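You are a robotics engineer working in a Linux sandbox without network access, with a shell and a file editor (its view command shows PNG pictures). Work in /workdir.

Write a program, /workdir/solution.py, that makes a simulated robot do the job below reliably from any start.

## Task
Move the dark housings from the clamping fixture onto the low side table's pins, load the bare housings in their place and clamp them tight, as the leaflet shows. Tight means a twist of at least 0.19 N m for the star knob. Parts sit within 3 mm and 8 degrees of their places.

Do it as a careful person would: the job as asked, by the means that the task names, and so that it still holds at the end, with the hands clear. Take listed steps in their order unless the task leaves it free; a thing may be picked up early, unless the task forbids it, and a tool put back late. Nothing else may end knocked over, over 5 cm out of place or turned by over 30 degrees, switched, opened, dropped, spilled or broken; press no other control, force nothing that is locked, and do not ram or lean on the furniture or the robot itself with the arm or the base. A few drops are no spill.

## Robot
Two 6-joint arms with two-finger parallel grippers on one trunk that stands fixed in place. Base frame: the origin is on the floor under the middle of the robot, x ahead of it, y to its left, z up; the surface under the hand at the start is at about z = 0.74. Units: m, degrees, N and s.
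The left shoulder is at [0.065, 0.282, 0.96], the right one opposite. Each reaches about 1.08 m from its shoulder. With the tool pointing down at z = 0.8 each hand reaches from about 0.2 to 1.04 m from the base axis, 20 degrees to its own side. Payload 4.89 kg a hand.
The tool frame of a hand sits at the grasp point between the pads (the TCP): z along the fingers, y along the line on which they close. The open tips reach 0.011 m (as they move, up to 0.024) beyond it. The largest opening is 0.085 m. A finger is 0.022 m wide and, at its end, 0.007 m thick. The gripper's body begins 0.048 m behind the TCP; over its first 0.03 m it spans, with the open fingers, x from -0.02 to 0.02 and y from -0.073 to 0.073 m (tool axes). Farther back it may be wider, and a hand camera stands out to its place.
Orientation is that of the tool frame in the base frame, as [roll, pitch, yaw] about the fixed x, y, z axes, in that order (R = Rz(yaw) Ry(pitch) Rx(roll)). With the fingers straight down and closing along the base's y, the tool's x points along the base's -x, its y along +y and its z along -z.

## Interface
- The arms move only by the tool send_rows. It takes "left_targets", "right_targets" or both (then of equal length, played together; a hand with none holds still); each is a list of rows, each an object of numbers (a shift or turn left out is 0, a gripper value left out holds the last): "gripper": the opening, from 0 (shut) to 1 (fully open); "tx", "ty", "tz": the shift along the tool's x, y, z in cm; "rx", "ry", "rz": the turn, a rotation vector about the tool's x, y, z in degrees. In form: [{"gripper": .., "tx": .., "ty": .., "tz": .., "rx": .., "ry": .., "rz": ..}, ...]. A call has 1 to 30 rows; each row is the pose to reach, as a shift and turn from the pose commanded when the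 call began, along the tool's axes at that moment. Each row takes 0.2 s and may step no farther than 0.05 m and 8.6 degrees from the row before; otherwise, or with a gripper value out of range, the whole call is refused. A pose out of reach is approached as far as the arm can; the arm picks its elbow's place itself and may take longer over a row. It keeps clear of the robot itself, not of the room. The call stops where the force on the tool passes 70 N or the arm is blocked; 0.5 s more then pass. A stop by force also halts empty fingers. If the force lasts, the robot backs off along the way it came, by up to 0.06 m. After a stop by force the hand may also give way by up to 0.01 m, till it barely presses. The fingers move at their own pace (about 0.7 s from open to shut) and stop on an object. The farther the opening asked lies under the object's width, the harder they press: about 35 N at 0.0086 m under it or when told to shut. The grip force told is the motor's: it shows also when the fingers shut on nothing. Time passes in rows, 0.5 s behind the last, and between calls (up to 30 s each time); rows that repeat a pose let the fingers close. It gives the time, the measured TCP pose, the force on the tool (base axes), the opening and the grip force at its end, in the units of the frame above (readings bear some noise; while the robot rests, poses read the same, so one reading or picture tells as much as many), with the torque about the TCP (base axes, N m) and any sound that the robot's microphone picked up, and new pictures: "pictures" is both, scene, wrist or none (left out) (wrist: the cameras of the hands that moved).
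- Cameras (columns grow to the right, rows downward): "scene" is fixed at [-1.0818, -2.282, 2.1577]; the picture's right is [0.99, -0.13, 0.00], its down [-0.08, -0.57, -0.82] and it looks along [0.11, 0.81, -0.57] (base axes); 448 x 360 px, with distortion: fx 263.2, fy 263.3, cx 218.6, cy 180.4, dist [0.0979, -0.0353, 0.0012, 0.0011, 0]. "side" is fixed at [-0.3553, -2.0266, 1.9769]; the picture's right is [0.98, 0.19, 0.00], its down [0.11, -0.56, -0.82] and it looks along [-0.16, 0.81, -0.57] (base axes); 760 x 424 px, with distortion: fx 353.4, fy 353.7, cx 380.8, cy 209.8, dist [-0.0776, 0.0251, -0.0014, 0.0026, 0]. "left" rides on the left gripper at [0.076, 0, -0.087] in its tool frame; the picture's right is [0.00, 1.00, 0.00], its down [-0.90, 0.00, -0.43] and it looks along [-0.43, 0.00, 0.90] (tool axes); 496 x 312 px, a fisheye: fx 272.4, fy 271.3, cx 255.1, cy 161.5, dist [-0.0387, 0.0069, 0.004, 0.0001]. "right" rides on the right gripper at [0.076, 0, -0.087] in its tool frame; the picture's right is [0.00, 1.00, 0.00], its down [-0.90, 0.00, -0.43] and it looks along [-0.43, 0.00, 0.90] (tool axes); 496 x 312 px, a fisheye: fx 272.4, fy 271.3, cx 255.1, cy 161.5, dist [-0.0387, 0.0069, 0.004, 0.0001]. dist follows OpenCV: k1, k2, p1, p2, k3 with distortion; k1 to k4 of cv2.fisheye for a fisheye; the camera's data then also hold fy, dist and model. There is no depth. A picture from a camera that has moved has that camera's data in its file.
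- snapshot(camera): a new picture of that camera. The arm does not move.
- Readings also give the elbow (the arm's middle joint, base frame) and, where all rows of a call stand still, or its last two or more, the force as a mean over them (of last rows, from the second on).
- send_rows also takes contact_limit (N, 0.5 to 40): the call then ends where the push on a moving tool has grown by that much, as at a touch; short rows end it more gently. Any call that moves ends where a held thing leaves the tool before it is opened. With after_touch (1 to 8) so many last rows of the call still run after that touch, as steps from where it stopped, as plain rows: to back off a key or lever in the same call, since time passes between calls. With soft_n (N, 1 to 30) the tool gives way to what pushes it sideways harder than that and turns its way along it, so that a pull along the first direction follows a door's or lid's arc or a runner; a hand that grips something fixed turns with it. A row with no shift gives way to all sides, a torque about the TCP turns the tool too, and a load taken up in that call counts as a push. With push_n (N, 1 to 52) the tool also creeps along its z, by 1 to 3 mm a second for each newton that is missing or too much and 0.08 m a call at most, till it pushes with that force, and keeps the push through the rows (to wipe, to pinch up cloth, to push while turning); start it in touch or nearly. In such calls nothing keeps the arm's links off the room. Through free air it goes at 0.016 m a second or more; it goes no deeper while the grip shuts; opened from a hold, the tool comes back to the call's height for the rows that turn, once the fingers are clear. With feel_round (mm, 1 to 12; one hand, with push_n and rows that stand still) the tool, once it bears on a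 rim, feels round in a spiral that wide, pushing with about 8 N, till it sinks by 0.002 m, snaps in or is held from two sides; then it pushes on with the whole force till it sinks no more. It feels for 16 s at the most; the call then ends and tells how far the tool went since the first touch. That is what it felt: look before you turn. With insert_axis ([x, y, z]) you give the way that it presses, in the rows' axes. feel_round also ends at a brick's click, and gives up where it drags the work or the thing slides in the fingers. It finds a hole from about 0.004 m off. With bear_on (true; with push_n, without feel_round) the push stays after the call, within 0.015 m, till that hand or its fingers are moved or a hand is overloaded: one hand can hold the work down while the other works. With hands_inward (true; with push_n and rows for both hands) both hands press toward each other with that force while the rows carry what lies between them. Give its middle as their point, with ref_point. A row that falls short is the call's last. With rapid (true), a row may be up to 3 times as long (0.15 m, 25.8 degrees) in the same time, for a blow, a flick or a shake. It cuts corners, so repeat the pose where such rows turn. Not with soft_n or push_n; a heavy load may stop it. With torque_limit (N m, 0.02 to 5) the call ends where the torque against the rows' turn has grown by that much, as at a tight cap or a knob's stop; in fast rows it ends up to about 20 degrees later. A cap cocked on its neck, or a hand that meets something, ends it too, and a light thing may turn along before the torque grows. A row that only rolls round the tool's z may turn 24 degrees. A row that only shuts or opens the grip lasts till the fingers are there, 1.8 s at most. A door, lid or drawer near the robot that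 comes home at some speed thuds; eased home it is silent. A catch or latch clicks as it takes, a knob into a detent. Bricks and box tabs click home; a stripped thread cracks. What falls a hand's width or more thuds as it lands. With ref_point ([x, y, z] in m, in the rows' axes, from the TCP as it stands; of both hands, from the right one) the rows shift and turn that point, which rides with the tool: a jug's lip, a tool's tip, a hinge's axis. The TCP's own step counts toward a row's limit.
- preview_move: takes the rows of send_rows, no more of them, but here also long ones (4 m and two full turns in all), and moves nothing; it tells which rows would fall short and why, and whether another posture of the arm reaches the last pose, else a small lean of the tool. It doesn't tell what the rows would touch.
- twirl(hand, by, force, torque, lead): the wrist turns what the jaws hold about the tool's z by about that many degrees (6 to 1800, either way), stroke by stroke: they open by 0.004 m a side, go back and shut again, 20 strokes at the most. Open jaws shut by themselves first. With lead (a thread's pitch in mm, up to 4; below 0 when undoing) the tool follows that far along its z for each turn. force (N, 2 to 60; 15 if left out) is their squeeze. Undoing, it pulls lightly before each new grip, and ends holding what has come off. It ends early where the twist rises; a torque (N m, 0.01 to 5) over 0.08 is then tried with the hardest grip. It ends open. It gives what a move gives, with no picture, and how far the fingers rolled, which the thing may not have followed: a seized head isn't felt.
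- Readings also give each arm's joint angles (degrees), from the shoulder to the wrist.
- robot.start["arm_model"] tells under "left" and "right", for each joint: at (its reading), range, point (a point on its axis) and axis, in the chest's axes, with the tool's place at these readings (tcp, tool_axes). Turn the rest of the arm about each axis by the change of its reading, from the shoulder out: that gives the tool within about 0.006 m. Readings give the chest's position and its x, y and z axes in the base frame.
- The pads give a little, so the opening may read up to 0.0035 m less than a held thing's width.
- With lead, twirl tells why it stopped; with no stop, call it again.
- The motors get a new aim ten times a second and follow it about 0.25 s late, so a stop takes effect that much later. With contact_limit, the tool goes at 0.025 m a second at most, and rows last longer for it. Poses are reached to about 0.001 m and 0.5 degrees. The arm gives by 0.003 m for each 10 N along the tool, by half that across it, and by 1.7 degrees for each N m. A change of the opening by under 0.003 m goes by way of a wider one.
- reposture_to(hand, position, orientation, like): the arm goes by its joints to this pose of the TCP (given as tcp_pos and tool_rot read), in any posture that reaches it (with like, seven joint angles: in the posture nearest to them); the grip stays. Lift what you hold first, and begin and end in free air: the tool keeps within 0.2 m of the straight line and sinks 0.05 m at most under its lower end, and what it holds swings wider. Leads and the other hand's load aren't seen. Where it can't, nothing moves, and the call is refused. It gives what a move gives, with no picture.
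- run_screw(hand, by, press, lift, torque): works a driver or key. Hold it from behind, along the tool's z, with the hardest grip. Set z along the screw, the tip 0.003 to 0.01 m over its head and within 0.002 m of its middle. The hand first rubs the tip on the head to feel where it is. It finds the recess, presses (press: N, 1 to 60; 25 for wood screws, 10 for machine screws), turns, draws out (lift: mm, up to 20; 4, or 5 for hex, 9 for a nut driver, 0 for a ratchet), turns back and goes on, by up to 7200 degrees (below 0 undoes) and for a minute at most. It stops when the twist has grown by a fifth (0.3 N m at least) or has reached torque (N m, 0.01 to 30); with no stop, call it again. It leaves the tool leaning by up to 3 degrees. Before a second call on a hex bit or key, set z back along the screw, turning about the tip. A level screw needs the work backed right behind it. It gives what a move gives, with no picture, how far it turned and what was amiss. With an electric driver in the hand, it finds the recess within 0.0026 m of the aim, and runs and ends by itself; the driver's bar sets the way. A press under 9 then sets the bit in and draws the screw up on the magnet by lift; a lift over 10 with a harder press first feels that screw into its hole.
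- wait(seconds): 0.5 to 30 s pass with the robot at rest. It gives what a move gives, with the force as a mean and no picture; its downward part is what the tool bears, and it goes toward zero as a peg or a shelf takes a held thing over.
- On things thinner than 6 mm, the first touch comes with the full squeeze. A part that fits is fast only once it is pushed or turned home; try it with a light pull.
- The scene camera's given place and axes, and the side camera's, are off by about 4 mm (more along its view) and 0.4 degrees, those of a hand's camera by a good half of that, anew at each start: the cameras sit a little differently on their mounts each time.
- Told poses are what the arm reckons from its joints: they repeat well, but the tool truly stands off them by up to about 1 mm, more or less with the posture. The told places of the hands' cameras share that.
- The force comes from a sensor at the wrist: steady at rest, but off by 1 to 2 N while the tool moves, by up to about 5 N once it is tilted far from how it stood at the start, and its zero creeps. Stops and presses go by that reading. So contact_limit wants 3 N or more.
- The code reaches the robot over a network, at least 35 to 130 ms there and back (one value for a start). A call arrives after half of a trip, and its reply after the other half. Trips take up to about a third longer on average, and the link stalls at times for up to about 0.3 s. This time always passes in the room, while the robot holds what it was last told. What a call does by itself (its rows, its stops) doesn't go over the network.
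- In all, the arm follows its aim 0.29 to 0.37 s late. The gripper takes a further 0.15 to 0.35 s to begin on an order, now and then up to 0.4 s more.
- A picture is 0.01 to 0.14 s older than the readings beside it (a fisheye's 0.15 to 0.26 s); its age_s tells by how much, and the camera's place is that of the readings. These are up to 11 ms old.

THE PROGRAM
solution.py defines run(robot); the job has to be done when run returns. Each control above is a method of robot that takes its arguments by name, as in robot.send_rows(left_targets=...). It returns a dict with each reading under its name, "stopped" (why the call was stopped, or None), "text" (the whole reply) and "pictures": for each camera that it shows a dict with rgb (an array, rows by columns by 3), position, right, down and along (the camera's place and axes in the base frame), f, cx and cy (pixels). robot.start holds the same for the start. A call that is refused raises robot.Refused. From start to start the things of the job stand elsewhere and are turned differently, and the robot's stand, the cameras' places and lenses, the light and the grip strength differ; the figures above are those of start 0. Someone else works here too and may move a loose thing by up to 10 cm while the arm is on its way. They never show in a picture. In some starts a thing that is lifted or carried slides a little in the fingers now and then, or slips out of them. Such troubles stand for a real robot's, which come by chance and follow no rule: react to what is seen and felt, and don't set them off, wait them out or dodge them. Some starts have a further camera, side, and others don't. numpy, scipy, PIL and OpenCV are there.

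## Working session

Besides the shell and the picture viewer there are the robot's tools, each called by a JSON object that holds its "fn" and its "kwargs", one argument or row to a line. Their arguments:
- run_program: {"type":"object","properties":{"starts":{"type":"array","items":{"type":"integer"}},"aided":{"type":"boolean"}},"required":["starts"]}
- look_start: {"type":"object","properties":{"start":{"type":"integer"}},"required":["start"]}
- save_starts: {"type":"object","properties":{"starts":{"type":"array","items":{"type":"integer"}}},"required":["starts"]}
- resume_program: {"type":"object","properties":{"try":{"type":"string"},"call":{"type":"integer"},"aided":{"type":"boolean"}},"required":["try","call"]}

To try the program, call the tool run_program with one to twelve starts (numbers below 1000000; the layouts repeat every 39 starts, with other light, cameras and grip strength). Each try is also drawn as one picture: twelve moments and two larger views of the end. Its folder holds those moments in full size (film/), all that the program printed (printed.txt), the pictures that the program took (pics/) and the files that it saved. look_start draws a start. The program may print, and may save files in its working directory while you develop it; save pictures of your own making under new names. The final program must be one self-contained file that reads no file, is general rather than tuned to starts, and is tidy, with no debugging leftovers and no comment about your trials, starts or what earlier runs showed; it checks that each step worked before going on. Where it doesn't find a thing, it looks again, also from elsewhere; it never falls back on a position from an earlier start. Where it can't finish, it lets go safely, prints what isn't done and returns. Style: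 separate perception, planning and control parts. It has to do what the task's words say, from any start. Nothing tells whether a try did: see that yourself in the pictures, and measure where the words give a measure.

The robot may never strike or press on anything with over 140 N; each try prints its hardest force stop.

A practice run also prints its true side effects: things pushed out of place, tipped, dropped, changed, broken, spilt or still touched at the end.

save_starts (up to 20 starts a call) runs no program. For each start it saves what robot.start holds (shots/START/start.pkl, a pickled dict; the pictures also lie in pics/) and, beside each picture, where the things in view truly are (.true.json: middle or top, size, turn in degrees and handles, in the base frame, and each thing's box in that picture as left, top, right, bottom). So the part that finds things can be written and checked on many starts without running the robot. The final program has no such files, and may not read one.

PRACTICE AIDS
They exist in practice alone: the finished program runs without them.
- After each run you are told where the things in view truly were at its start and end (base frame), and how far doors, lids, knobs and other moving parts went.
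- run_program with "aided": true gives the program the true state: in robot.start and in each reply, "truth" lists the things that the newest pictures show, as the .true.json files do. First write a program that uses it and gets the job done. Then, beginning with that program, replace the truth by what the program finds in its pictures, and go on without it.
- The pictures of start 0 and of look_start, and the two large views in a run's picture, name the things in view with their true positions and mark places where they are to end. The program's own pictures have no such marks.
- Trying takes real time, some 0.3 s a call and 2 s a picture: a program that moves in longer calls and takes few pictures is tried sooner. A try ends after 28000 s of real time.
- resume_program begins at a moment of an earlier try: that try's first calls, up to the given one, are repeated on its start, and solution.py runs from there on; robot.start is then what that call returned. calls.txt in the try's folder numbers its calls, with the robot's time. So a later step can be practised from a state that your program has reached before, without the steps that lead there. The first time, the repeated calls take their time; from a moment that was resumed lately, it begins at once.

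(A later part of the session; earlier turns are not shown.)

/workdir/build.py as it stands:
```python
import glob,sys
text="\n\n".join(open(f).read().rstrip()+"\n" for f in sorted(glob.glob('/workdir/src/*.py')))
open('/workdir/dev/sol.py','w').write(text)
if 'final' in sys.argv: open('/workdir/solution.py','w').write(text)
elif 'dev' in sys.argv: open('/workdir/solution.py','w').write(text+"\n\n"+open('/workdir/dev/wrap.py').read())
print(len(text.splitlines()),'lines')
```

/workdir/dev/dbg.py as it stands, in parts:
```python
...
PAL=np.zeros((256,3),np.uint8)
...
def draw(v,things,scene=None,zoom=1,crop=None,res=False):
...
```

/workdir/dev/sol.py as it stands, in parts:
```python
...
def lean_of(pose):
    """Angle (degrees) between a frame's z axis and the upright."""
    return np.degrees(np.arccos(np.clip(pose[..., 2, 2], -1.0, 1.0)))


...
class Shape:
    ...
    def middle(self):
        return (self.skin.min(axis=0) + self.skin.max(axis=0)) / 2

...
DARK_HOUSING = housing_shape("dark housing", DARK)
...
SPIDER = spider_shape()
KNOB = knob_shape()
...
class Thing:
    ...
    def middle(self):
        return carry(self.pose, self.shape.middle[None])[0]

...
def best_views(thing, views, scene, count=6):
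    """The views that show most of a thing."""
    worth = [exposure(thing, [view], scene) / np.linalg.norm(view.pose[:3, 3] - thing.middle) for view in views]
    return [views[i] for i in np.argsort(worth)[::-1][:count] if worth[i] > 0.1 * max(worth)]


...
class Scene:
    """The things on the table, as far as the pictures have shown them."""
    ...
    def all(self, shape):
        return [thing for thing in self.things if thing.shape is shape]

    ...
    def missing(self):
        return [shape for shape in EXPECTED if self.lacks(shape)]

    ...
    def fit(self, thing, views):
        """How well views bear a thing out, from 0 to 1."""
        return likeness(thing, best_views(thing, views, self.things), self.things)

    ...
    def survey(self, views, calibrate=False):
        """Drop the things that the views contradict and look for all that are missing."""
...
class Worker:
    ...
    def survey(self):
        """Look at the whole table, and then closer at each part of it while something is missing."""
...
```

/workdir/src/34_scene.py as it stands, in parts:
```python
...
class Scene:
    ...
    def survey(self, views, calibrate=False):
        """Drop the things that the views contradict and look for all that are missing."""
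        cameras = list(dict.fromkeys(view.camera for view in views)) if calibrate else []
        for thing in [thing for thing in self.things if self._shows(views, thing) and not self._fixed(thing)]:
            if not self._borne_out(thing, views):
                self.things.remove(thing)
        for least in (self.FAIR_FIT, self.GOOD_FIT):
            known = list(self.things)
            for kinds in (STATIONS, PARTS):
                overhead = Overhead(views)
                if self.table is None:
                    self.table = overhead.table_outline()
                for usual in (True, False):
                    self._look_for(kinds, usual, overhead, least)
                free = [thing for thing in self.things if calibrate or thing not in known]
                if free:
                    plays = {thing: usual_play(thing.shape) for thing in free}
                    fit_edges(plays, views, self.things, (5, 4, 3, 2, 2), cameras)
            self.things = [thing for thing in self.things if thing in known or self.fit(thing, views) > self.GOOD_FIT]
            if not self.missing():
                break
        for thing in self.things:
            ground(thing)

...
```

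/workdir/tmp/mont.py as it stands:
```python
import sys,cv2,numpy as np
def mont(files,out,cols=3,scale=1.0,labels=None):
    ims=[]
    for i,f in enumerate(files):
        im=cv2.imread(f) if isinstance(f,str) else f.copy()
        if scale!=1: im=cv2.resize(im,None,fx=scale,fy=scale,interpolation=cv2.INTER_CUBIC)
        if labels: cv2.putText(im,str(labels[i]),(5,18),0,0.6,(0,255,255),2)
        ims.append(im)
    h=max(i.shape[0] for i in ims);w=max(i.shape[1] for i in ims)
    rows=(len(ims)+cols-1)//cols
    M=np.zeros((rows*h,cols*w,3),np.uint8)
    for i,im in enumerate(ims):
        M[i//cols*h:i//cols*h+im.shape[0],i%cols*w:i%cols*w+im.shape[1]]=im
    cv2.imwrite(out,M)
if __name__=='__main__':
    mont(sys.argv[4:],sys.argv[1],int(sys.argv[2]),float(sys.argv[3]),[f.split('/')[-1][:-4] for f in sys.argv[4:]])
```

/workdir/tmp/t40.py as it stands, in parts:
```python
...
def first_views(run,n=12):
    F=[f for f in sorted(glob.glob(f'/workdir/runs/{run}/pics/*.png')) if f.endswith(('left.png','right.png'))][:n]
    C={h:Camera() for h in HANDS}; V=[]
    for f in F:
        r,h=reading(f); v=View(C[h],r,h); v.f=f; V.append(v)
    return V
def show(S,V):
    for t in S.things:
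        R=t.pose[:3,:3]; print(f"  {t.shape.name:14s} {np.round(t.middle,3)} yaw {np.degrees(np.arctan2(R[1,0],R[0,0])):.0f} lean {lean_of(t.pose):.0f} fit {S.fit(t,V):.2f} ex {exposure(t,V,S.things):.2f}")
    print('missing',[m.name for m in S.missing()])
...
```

```bash
cd /workdir; cat > tmp/t46.py <<'EOF'
import sys; sys.path+=['/workdir/tmp']
import t40; from t40 import *
from dbg import PAL,mont,draw
base=t40.reading
def reading(f):
    r,h=base(f); p=r['pictures'][h]; p['rgb']=np.clip(p['rgb']*np.array((.88,1,.88),np.float32),0,255).astype(np.uint8); return r,h
t40.reading=reading
V=first_views('028_start70034'); S=Scene()
import sol
g=sol.ground
def gr(t):
    if t.shape is KNOB: print('before ground',t.middle.round(4),lean_of(t.pose),S.fit(t,V))
    g(t)
sol.ground=gr
S.survey(V,calibrate=True); show(S,V)
k=S.all(KNOB)[0]
for v in V: v.rgb=cv2.imread(v.f)[...,::-1]
B=best_views(k,V,S.things)
mont([draw(v,[k],S.things,4,(k.middle,110)) for v in B],'tmp/m.png',3)
EOF
python3 tmp/t46.py; grep -n "KNOB\b" src/20_shapes.py; grep -n "LOOKALIKE" src/*.py
```

```text
before ground [ 0.6514 -0.65    0.7507] 88.62956963597553 0.2930779361458715
  leaflet        [ 1.015 -0.238  0.872] yaw -1 lean 0 fit 0.55 ex 2.91
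  side table     [ 0.695 -0.483  0.782] yaw -0 lean 0 fit 0.71 ex 4.29
  fixture        [ 0.676 -0.199  0.812] yaw -0 lean 0 fit 0.59 ex 6.08
  spider         [0.844 0.242 0.75 ] yaw 38 lean 0 fit 0.80 ex 2.27
  bare housing   [0.652 0.031 0.782] yaw 59 lean 0 fit 0.58 ex 1.88
  bare housing   [ 0.827 -0.043  0.782] yaw -1 lean 0 fit 0.54 ex 1.83
  bare housing   [0.851 0.084 0.782] yaw -110 lean 0 fit 0.52 ex 1.84
  dark housing   [ 0.835 -0.182  0.782] yaw 43 lean 0 fit 0.50 ex 2.26
  bare housing   [0.59  0.209 0.782] yaw 66 lean 0 fit 0.52 ex 1.70
  dark housing   [ 0.69  -0.086  0.796] yaw 7 lean 0 fit 0.48 ex 2.41
  dark housing   [ 0.8   -0.308  0.791] yaw -164 lean 12 fit 0.46 ex 1.70
  dark housing   [ 0.535 -0.052  0.782] yaw 50 lean 0 fit 0.48 ex 1.86
  star knob      [ 0.651 -0.65   0.759] yaw 56 lean 89 fit 0.13 ex 0.55
missing []
247:KNOB = knob_shape()
254:PARTS = (*HOUSINGS, SPIDER, KNOB)
255:EXPECTED = {SIDE_TABLE: 1, FIXTURE: 1, LEAFLET: 1, DARK_HOUSING: 4, BARE_HOUSING: 4, SPIDER: 1, KNOB: 1}
259:             SPIDER: shift(z=10 * MM) @ turn("x", 180), KNOB: shift(z=20 * MM) @ turn("x", 180)}
264:LEAD_IN = {DARK_HOUSING: 15 * MM, BARE_HOUSING: 15 * MM, SPIDER: 34 * MM, KNOB: 6 * MM}    # from a pin's tip down
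265:LIFT = {DARK_HOUSING: 85 * MM, BARE_HOUSING: 85 * MM, SPIDER: 55 * MM, KNOB: 25 * MM}      # till it is clear
270:    return np.array([turn("z", yaw) for yaw in range(0, 360, 10 if shape is KNOB else 360 // shape.symmetry)])
src/20_shapes.py:258:LOOKALIKE = {**dict.fromkeys(HOUSINGS, shift(x=-4 * MM) @ turn("z", 180)),
src/34_scene.py:160:        if thing.shape in LOOKALIKE:
src/34_scene.py:161:            reversed_fit, reversed_pose = snapped(thing.pose @ LOOKALIKE[thing.shape])
```

View /workdir/tmp/m.png

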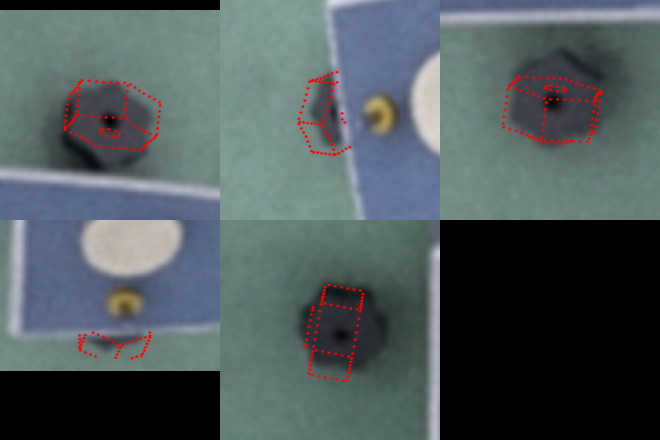

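```bash
cd /workdir; export OMP_NUM_THREADS=1 OPENBLAS_NUM_THREADS=1; cat > tmp/t47.py <<'EOF'
# first survey of many unaided runs: anything missing, weak or odd?
import sys; sys.path+=['/workdir/tmp']
from t40 import *
for d in sorted(sum([glob.glob('/workdir/runs/'+a) for a in sys.argv[1:]],[])):
    run=os.path.basename(d); V=first_views(run); S=Scene(); t0=time.time(); S.survey(V,calibrate=True); dt=time.time()-t0
    odd=[f"{t.shape.name} {t.middle.round(3)} lean {lean_of(t.pose):.0f} fit {S.fit(t,V):.2f}" for t in S.things if S.fit(t,V)<.38 or (t.shape in (KNOB,SPIDER) and lean_of(t.pose)>3)]
    print(run[9:],f'{dt:.0f}s',[m.name for m in S.missing()] or '',*odd,flush=True)
EOF
(python3 tmp/t47.py '025_*' '027_start7001[3-8]' > tmp/a.txt & python3 tmp/t47.py '027_start70019' '027_start7002*' '028_*' > tmp/b.txt; wait); cat tmp/a.txt tmp/b.txt
```

```text
70001 12s 
70002 12s 
70003 13s 
70004 12s 
70005 13s 
70006 13s 
70007 12s  dark housing [ 0.796 -0.403  0.782] lean 0 fit 0.38
70008 12s 
70009 11s 
70010 28s ['dark housing']
70011 13s 
70012 12s 
70013 17s 
70014 11s 
70015 12s 
70016 18s  star knob [ 0.473 -0.5    0.76 ] lean 84 fit 0.18
70017 13s 
70018 13s 
70019 30s 
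70020 18s 
70021 12s 
70022 24s  star knob [ 0.68  -0.686  0.759] lean 91 fit 0.19
70023 12s 
70024 16s 
70025 13s 
70026 18s 
70027 25s 
70028 18s 
70029 21s 
70030 13s 
70031 23s 
70032 29s 
70033 14s 
70034 22s 
70035 18s 
70036 12s 
```

```bash
cd /workdir; export OMP_NUM_THREADS=1 OPENBLAS_NUM_THREADS=1; cat > tmp/t48.py <<'EOF'
import sys; sys.path+=['/workdir/tmp']
from t40 import *
import sol
for run in sys.argv[1:]:
    V=first_views(run); S=Scene(); st=Scene.settle; lf=Scene._look_for
    def settle(self,t,v,spread=None):
        b=t.middle.copy(); l=lean_of(t.pose); f=st(self,t,v,spread)
        if t.shape is KNOB or (t.shape is DARK_HOUSING and '70010' in run): print('   ',t.shape.name,b.round(3),f'lean {l:.0f} ->',t.middle.round(3),f'lean {lean_of(t.pose):.0f} fit {f:.2f}')
        return f
    def look(self,kinds,usual,o,least):
        print(run,'look',len(kinds),usual,least,[m.name for m in self.missing()]); lf(self,kinds,usual,o,least)
    Scene.settle,Scene._look_for=settle,look
    S.survey(V,calibrate=True); Scene.settle,Scene._look_for=st,lf
EOF
(python3 tmp/t48.py 027_start70016 027_start70022 > tmp/a.txt & python3 tmp/t48.py 025_start70010 > tmp/b.txt; wait); cut -c1-130 tmp/a.txt | awk '/look/{n=0} {if(n++<7)print}'; cut -c1-130 tmp/b.txt | awk '/look/{n=0} {if(n++<9)print}'
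```

```text
027_start70016 look 3 True 0.16 ['side table', 'fixture', 'leaflet', 'dark housing', 'bare housing', 'spider', 'star knob']
027_start70016 look 3 False 0.16 ['dark housing', 'bare housing', 'spider', 'star knob']
027_start70016 look 4 True 0.16 ['dark housing', 'bare housing', 'spider', 'star knob']
    star knob [ 0.705 -0.085  0.75 ] lean 0 -> [ 0.706 -0.086  0.749] lean 1 fit 0.16
    star knob [ 0.455 -0.105  0.75 ] lean 0 -> [ 0.455 -0.106  0.749] lean 1 fit 0.11
    star knob [0.51  0.115 0.75 ] lean 0 -> [0.512 0.113 0.748] lean 2 fit 0.10
027_start70016 look 4 False 0.16 ['star knob']
    star knob [ 0.58  -0.245  0.764] lean 0 -> [ 0.574 -0.25   0.762] lean 1 fit 0.10
    star knob [ 0.625 -0.255  0.764] lean 0 -> [ 0.623 -0.251  0.768] lean 2 fit 0.08
    star knob [ 0.525 -0.25   0.776] lean 0 -> [ 0.526 -0.25   0.775] lean 2 fit 0.07
    star knob [ 0.825 -0.38   0.813] lean 0 -> [ 0.823 -0.378  0.809] lean 1 fit 0.15
    star knob [ 0.455 -0.13   0.813] lean 0 -> [ 0.446 -0.127  0.81 ] lean 2 fit 0.13
    star knob [ 0.57  -0.25   0.813] lean 0 -> [ 0.57  -0.252  0.813] lean 1 fit 0.07
027_start70022 look 3 True 0.16 ['side table', 'fixture', 'leaflet', 'dark housing', 'bare housing', 'spider', 'star knob']
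027_start70022 look 3 False 0.16 ['dark housing', 'bare housing', 'spider', 'star knob']
027_start70022 look 4 True 0.16 ['dark housing', 'bare housing', 'spider', 'star knob']
    star knob [ 0.76 -0.24  0.75] lean 0 -> [ 0.759 -0.239  0.749] lean 1 fit 0.12
    star knob [ 0.51  -0.195  0.75 ] lean 0 -> [ 0.512 -0.193  0.748] lean 2 fit 0.11
    star knob [ 0.735 -0.375  0.75 ] lean 0 -> [ 0.734 -0.375  0.751] lean 2 fit 0.14
027_start70022 look 4 False 0.16 ['dark housing', 'star knob']
    star knob [ 0.625 -0.25   0.764] lean 0 -> [ 0.626 -0.251  0.765] lean 1 fit 0.16
    star knob [ 0.73  -0.375  0.764] lean 0 -> [ 0.732 -0.374  0.762] lean 2 fit 0.16
    star knob [ 0.675 -0.245  0.764] lean 0 -> [ 0.673 -0.248  0.765] lean 2 fit 0.07
    star knob [ 0.755 -0.46   0.813] lean 0 -> [ 0.759 -0.465  0.811] lean 3 fit 0.17
    star knob [ 0.755 -0.43   0.825] lean 0 -> [ 0.755 -0.435  0.819] lean 4 fit 0.17
    star knob [ 0.895 -0.26   0.813] lean 0 -> [ 0.895 -0.259  0.812] lean 2 fit 0.18
025_start70010 look 3 True 0.16 ['side table', 'fixture', 'leaflet', 'dark housing', 'bare housing', 'spider', 'star knob']
025_start70010 look 3 False 0.16 ['dark housing', 'bare housing', 'spider', 'star knob']
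025_start70010 look 4 True 0.16 ['dark housing', 'bare housing', 'spider', 'star knob']
    dark housing [ 0.58  -0.17   0.795] lean 0 -> [ 0.58  -0.171  0.795] lean 0 fit 0.48
    dark housing [ 0.45  -0.42   0.782] lean 0 -> [ 0.451 -0.419  0.782] lean 0 fit 0.51
    dark housing [ 0.455 -0.16   0.795] lean 0 -> [ 0.457 -0.165  0.79 ] lean 6 fit 0.16
    dark housing [ 0.725 -0.21   0.782] lean 0 -> [ 0.729 -0.209  0.783] lean 8 fit 0.04
    dark housing [ 0.775 -0.015  0.782] lean 0 -> [ 0.775 -0.016  0.782] lean 0 fit 0.27
    dark housing [ 0.625 -0.035  0.782] lean 0 -> [ 0.627 -0.037  0.782] lean 0 fit 0.29
    star knob [ 0.73 -0.71  0.75] lean 0 -> [ 0.732 -0.713  0.75 ] lean 1 fit 0.67
    star knob [ 0.47 -0.19  0.75] lean 0 -> [ 0.472 -0.191  0.75 ] lean 1 fit 0.12
025_start70010 look 4 False 0.16 ['dark housing']
    dark housing [ 0.73 -0.21  0.79] lean 16 -> [ 0.731 -0.21   0.791] lean 16 fit 0.05
    dark housing [ 0.59  -0.265  0.79 ] lean 16 -> [ 0.588 -0.264  0.786] lean 17 fit 0.03
    dark housing [ 0.725 -0.205  0.767] lean 90 -> [ 0.724 -0.208  0.765] lean 93 fit 0.60
    dark housing [ 0.725 -0.205  0.767] lean 90 -> [ 0.724 -0.208  0.765] lean 93 fit 0.59
    dark housing [ 0.725 -0.205  0.767] lean 90 -> [ 0.724 -0.209  0.765] lean 94 fit 0.55
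    dark housing [ 0.72  -0.205  0.767] lean 90 -> [ 0.718 -0.208  0.767] lean 88 fit 0.18
    dark housing [ 0.725 -0.21   0.767] lean 90 -> [ 0.724 -0.208  0.767] lean 94 fit 0.25
    dark housing [ 0.725 -0.205  0.767] lean 90 -> [ 0.724 -0.203  0.764] lean 93 fit 0.22
025_start70010 look 3 True 0.28 ['dark housing']
025_start70010 look 3 False 0.28 ['dark housing']
025_start70010 look 4 True 0.28 ['dark housing']
    dark housing [ 0.455 -0.16   0.795] lean 0 -> [ 0.457 -0.166  0.79 ] lean 6 fit 0.16
025_start70010 look 4 False 0.28 ['dark housing']
    dark housing [ 0.46  -0.165  0.79 ] lean 16 -> [ 0.458 -0.166  0.79 ] lean 7 fit 0.16
    dark housing [ 0.59  -0.265  0.79 ] lean 16 -> [ 0.588 -0.264  0.786] lean 17 fit 0.03
    dark housing [ 0.46  -0.155  0.767] lean 90 -> [ 0.461 -0.155  0.768] lean 88 fit 0.09
    dark housing [ 0.475 -0.175  0.767] lean 90 -> [ 0.474 -0.176  0.767] lean 91 fit 0.06
    dark housing [ 0.45  -0.17   0.767] lean 90 -> [ 0.453 -0.167  0.772] lean 79 fit 0.11
    dark housing [ 0.45  -0.165  0.767] lean 90 -> [ 0.453 -0.168  0.77 ] lean 82 fit 0.13
    dark housing [ 0.47  -0.175  0.767] lean 90 -> [ 0.463 -0.174  0.775] lean 92 fit 0.08
    dark housing [ 0.455 -0.17   0.767] lean 90 -> [ 0.454 -0.168  0.768] lean 87 fit 0.15
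```

```bash
cd /workdir; export OMP_NUM_THREADS=1 OPENBLAS_NUM_THREADS=1; python3 - <<'EOF'
p='src/34_scene.py'; s=open(p).read()
a='''                for usual in (True, False):
'''
b='''                for usual in (True, True, False):       # what is found first rules out false guesses of the rest
'''
assert s.count(a)==1; open(p,'w').write(s.replace(a,b))
EOF
python3 build.py; (python3 tmp/t47.py 027_start70016 027_start70022 025_start70010 > tmp/a.txt & python3 tmp/t46.py | grep -i "knob\|missing" > tmp/b.txt; wait); cat tmp/a.txt tmp/b.txt
ls runs/028_start70029/pics | grep png | awk -F_ '$1>298 && $1<345' | tr '\n' ' '; sed -n 303,318p runs/028_start70029/calls.txt | tr '\n' '|'; echo; ls runs/028_start70035/pics | grep png | awk -F_ '$1>105 && $1<150' | tr '\n' ' '; sed -n 112,130p runs/028_start70035/calls.txt | tr '\n' '|'
```

```text
1950 lines
70010 29s ['dark housing']
70016 14s 
70022 21s 
  star knob      [ 0.652 -0.645  0.75 ] yaw 22 lean 0 fit 0.56 ex 1.33
missing []
302_right.png 304_right.png 312_right.png 318_right.png 320_right.png 327_right.png 331_right.png 333_right.png 340_right.png 343_right.png 303 681.4 s send_rows|304 684.7 s send_rows|305 685.6 s send_rows|306 687.1 s send_rows|307 690.1 s send_rows|308 691.4 s send_rows|309 692.3 s send_rows|310 695.6 s send_rows|311 696.5 s send_rows|312 697.5 s send_rows|313 700.9 s send_rows|314 702.6 s send_rows|315 704.1 s send_rows|316 706.6 s send_rows|317 709.7 s wait|318 711.2 s send_rows|
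106_right.png 113_right.png 118_right.png 120_right.png 128_right.png 133_right.png 135_right.png 142_right.png 148_right.png 112 262.8 s send_rows|113 263.7 s send_rows|114 266.1 s send_rows|115 269.2 s send_rows|116 272.3 s send_rows|117 274.2 s send_rows|118 275.1 s send_rows|119 278.9 s send_rows|120 282.2 s send_rows|121 283.7 s send_rows|122 285.4 s send_rows|123 286.7 s send_rows|124 289.2 s send_rows|125 290.1 s send_rows|126 291.7 s send_rows|127 293.6 s send_rows|128 296.7 s wait|129 299.6 s send_rows|130 302.5 s send_rows|
```

```bash
cd /workdir; a=runs/028_start70029/pics; b=runs/028_start70035/pics; ls $a | grep png | awk -F_ '$1>318 && $1<365' | tr '\n' ' '; python3 tmp/mont.py tmp/m.png 4 .75 $a/{312,318,320,327,331,333,340,343}_right.png $b/{113,118,120,128,133,135,142,148}_right.png; for n in 113 118 120 128 133 135; do cut -c1-150 $b/${n}_right.json; echo; done
```

```text
320_right.png 327_right.png 331_right.png 333_right.png 340_right.png 343_right.png 347_right.png 351_right.png 355_right.png 357_right.png {"position": [0.7413, -0.2543, 0.9643], "right": [0.7533, 0.6577, 0.0012], "down": [0.5933, -0.6803, 0.4303], "along": [0.2838, -0.3235, -0.9027], "f"

{"position": [0.6901, -0.497, 1.0332], "right": [-1.0, 0.0017, -0.009], "down": [-0.0022, 0.9086, 0.4177], "along": [0.0089, 0.4177, -0.9085], "f": 27

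{"position": [0.6933, -0.4983, 0.9707], "right": [-1.0, -0.0074, 0.0008], "down": [-0.0065, 0.9088, 0.4172], "along": [-0.0038, 0.4172, -0.9088], "f":

{"position": [0.6926, -0.4965, 1.0395], "right": [-1.0, 0.0004, 0.0024], "down": [0.0014, 0.9089, 0.4171], "along": [-0.002, 0.4171, -0.9089], "f": 27

{"position": [0.3619, -0.355, 0.9298], "right": [-0.4663, 0.8846, -0.0057], "down": [0.6621, 0.3534, 0.6609], "along": [0.5866, 0.3043, -0.7506], "f":

{"position": [0.3756, -0.3509, 0.8867], "right": [-0.4664, 0.8844, 0.0174], "down": [0.6759, 0.3435, 0.652], "along": [0.5707, 0.3159, -0.758], "f": 2
```

View /workdir/tmp/m.png

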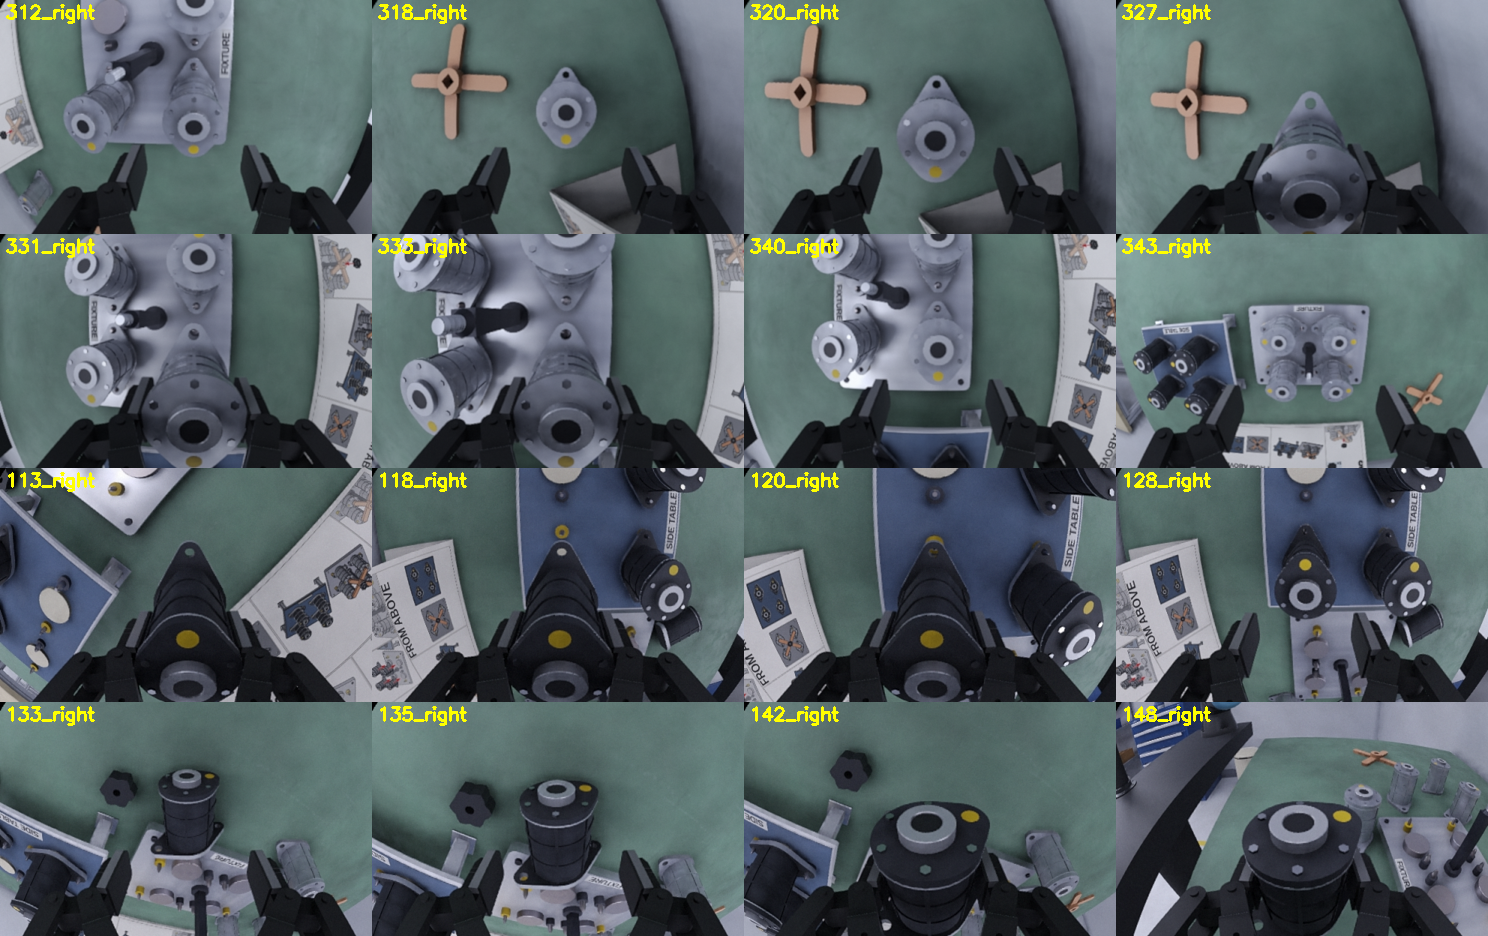

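```bash
cd /workdir; a=runs/028_start70029/pics; b=runs/028_start70035/pics; A=$(ls $a | grep png | awk -F_ -v d=$a '$1>345 {print d"/"$0}' | head -10); B=$(ls $b | grep png | awk -F_ -v d=$b '$1>140 {print d"/"$0}' | head -6); python3 tmp/mont.py tmp/m.png 4 .75 $A $B; for f in $B; do echo $f $(cut -c1-140 ${f%.png}.json); done; tail -3 runs/028_start70029/calls.txt; ls $a | tail -1;  tail -1 runs/028_start70035/calls.txt; ls $b | tail -1
```

```text
runs/028_start70035/pics/142_right.png {"position": [0.3873, -0.3432, 0.9174], "right": [-0.4744, 0.8802, 0.0116], "down": [0.6622, 0.3481, 0.6635], "along": [0.5799, 0.3225, -0.7
runs/028_start70035/pics/148_right.png {"position": [0.4095, -0.3372, 0.9645], "right": [1.0, 0.004, -0.0095], "down": [-0.0046, -0.6492, -0.7606], "along": [-0.0092, 0.7606, -0.6
runs/028_start70035/pics/156_right.png {"position": [0.4095, -0.4296, 0.8995], "right": [1.0, -0.0012, -0.0012], "down": [-0.0016, -0.6478, -0.7618], "along": [0.0002, 0.7618, -0.
runs/028_start70035/pics/164_right.png {"position": [0.2325, -0.2699, 1.1566], "right": [0.0042, 1.0, -0.0002], "down": [0.9023, -0.0037, 0.4311], "along": [0.4311, -0.002, -0.902
runs/028_start70035/pics/167_right.png {"position": [0.5322, -0.3942, 1.1564], "right": [-0.7105, -0.7037, 0.0019], "down": [-0.6352, 0.6425, 0.4287], "along": [-0.3028, 0.3034, -
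runs/028_start70035/pics/172_right.png {"position": [0.4083, -0.0941, 1.1566], "right": [1.0, -0.0, 0.0024], "down": [-0.0011, -0.9023, 0.4312], "along": [0.0021, -0.4312, -0.9023
393 1038.1 s send_rows
394 1040.6 s send_rows
395 1043.8 s send_rows
435_right.png
343 910.8 s send_rows
381_right.png
```

View /workdir/tmp/m.png

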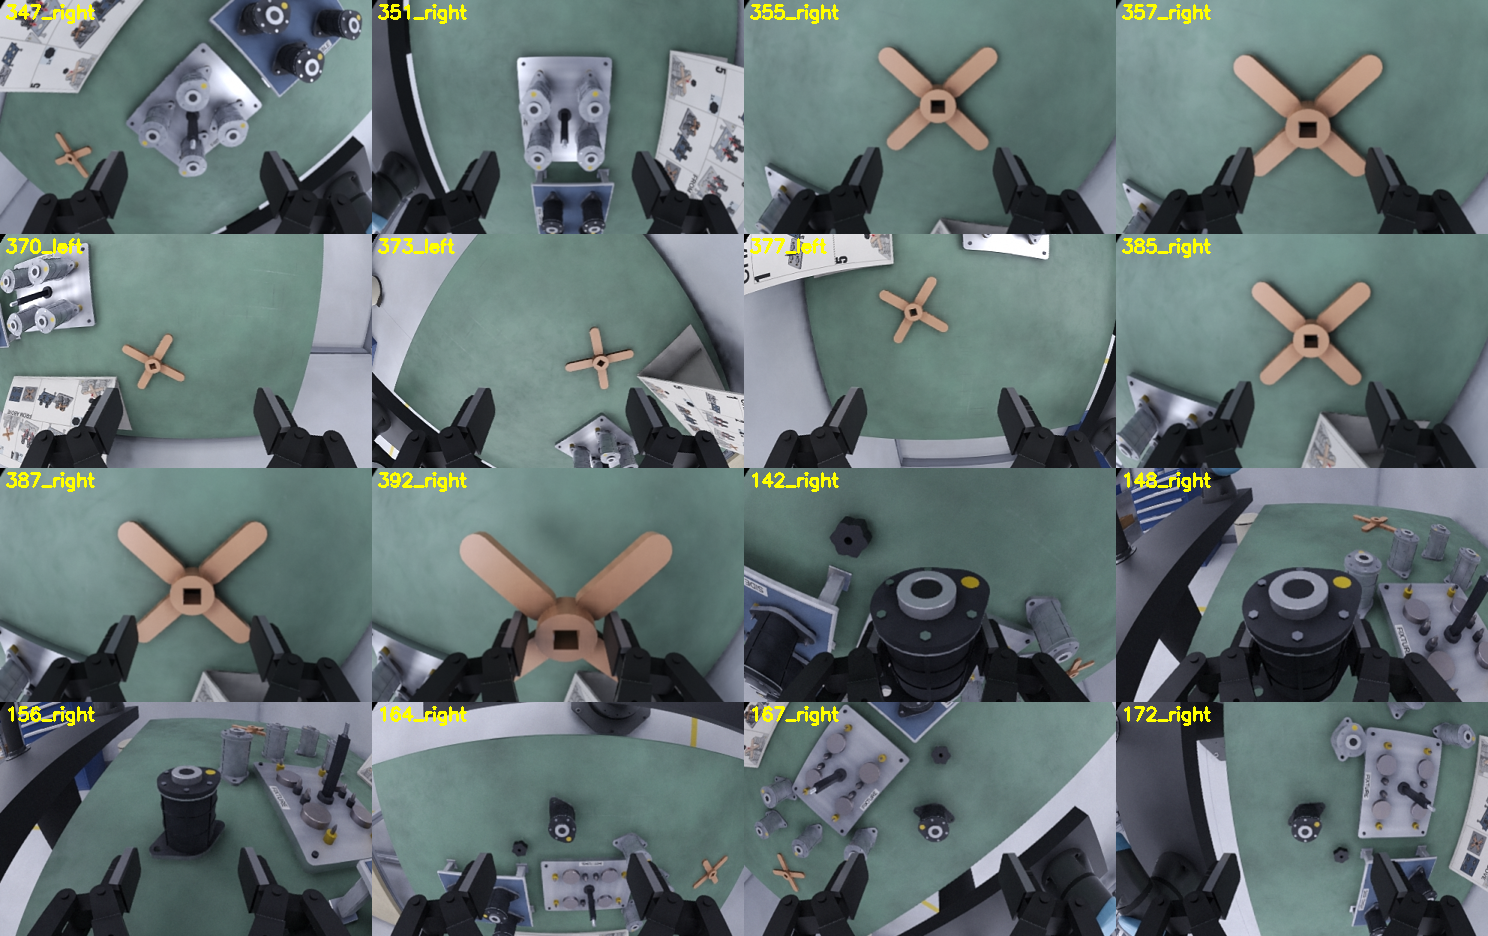

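```bash
cd /workdir; python3 build.py final; cp solution.py final_v3.py; md5sum solution.py; diff final_v2.py final_v3.py; awk 'length>120' solution.py | wc -l
```

```text
1950 lines
97d2abb327690454467e6577615fca01  solution.py
434a435
> GREENNESS = np.array([-0.6, 1.0, -0.4])     # weights of the log channels
448c449
<         self.table_colour = np.log([105.0, 128.0, 122.0])
---
>         self.table_colour = np.log([128.0, 128.0, 128.0])
451c452
<         """The colour class of each pixel, judged against the green table top."""
---
>         """The colour class of each pixel, judged against the table top: the greenest large area seen so far."""
453,454c454,455
<         red, green, blue = np.moveaxis(logs, -1, 0)
<         table = (green - (red + blue) / 2 > 0.07) & (green > blue - 0.03) & (green > np.maximum(red + 0.06, 4.2))
---
>         greenness = np.where(logs[..., 1] > 4.1, logs @ GREENNESS, -1.0)
>         table = greenness > max(np.percentile(greenness, 94), self.table_colour @ GREENNESS) - 0.06
910c911
<                 for usual in (True, False):
---
>                 for usual in (True, True, False):       # what is found first rules out false guesses of the rest
0
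```

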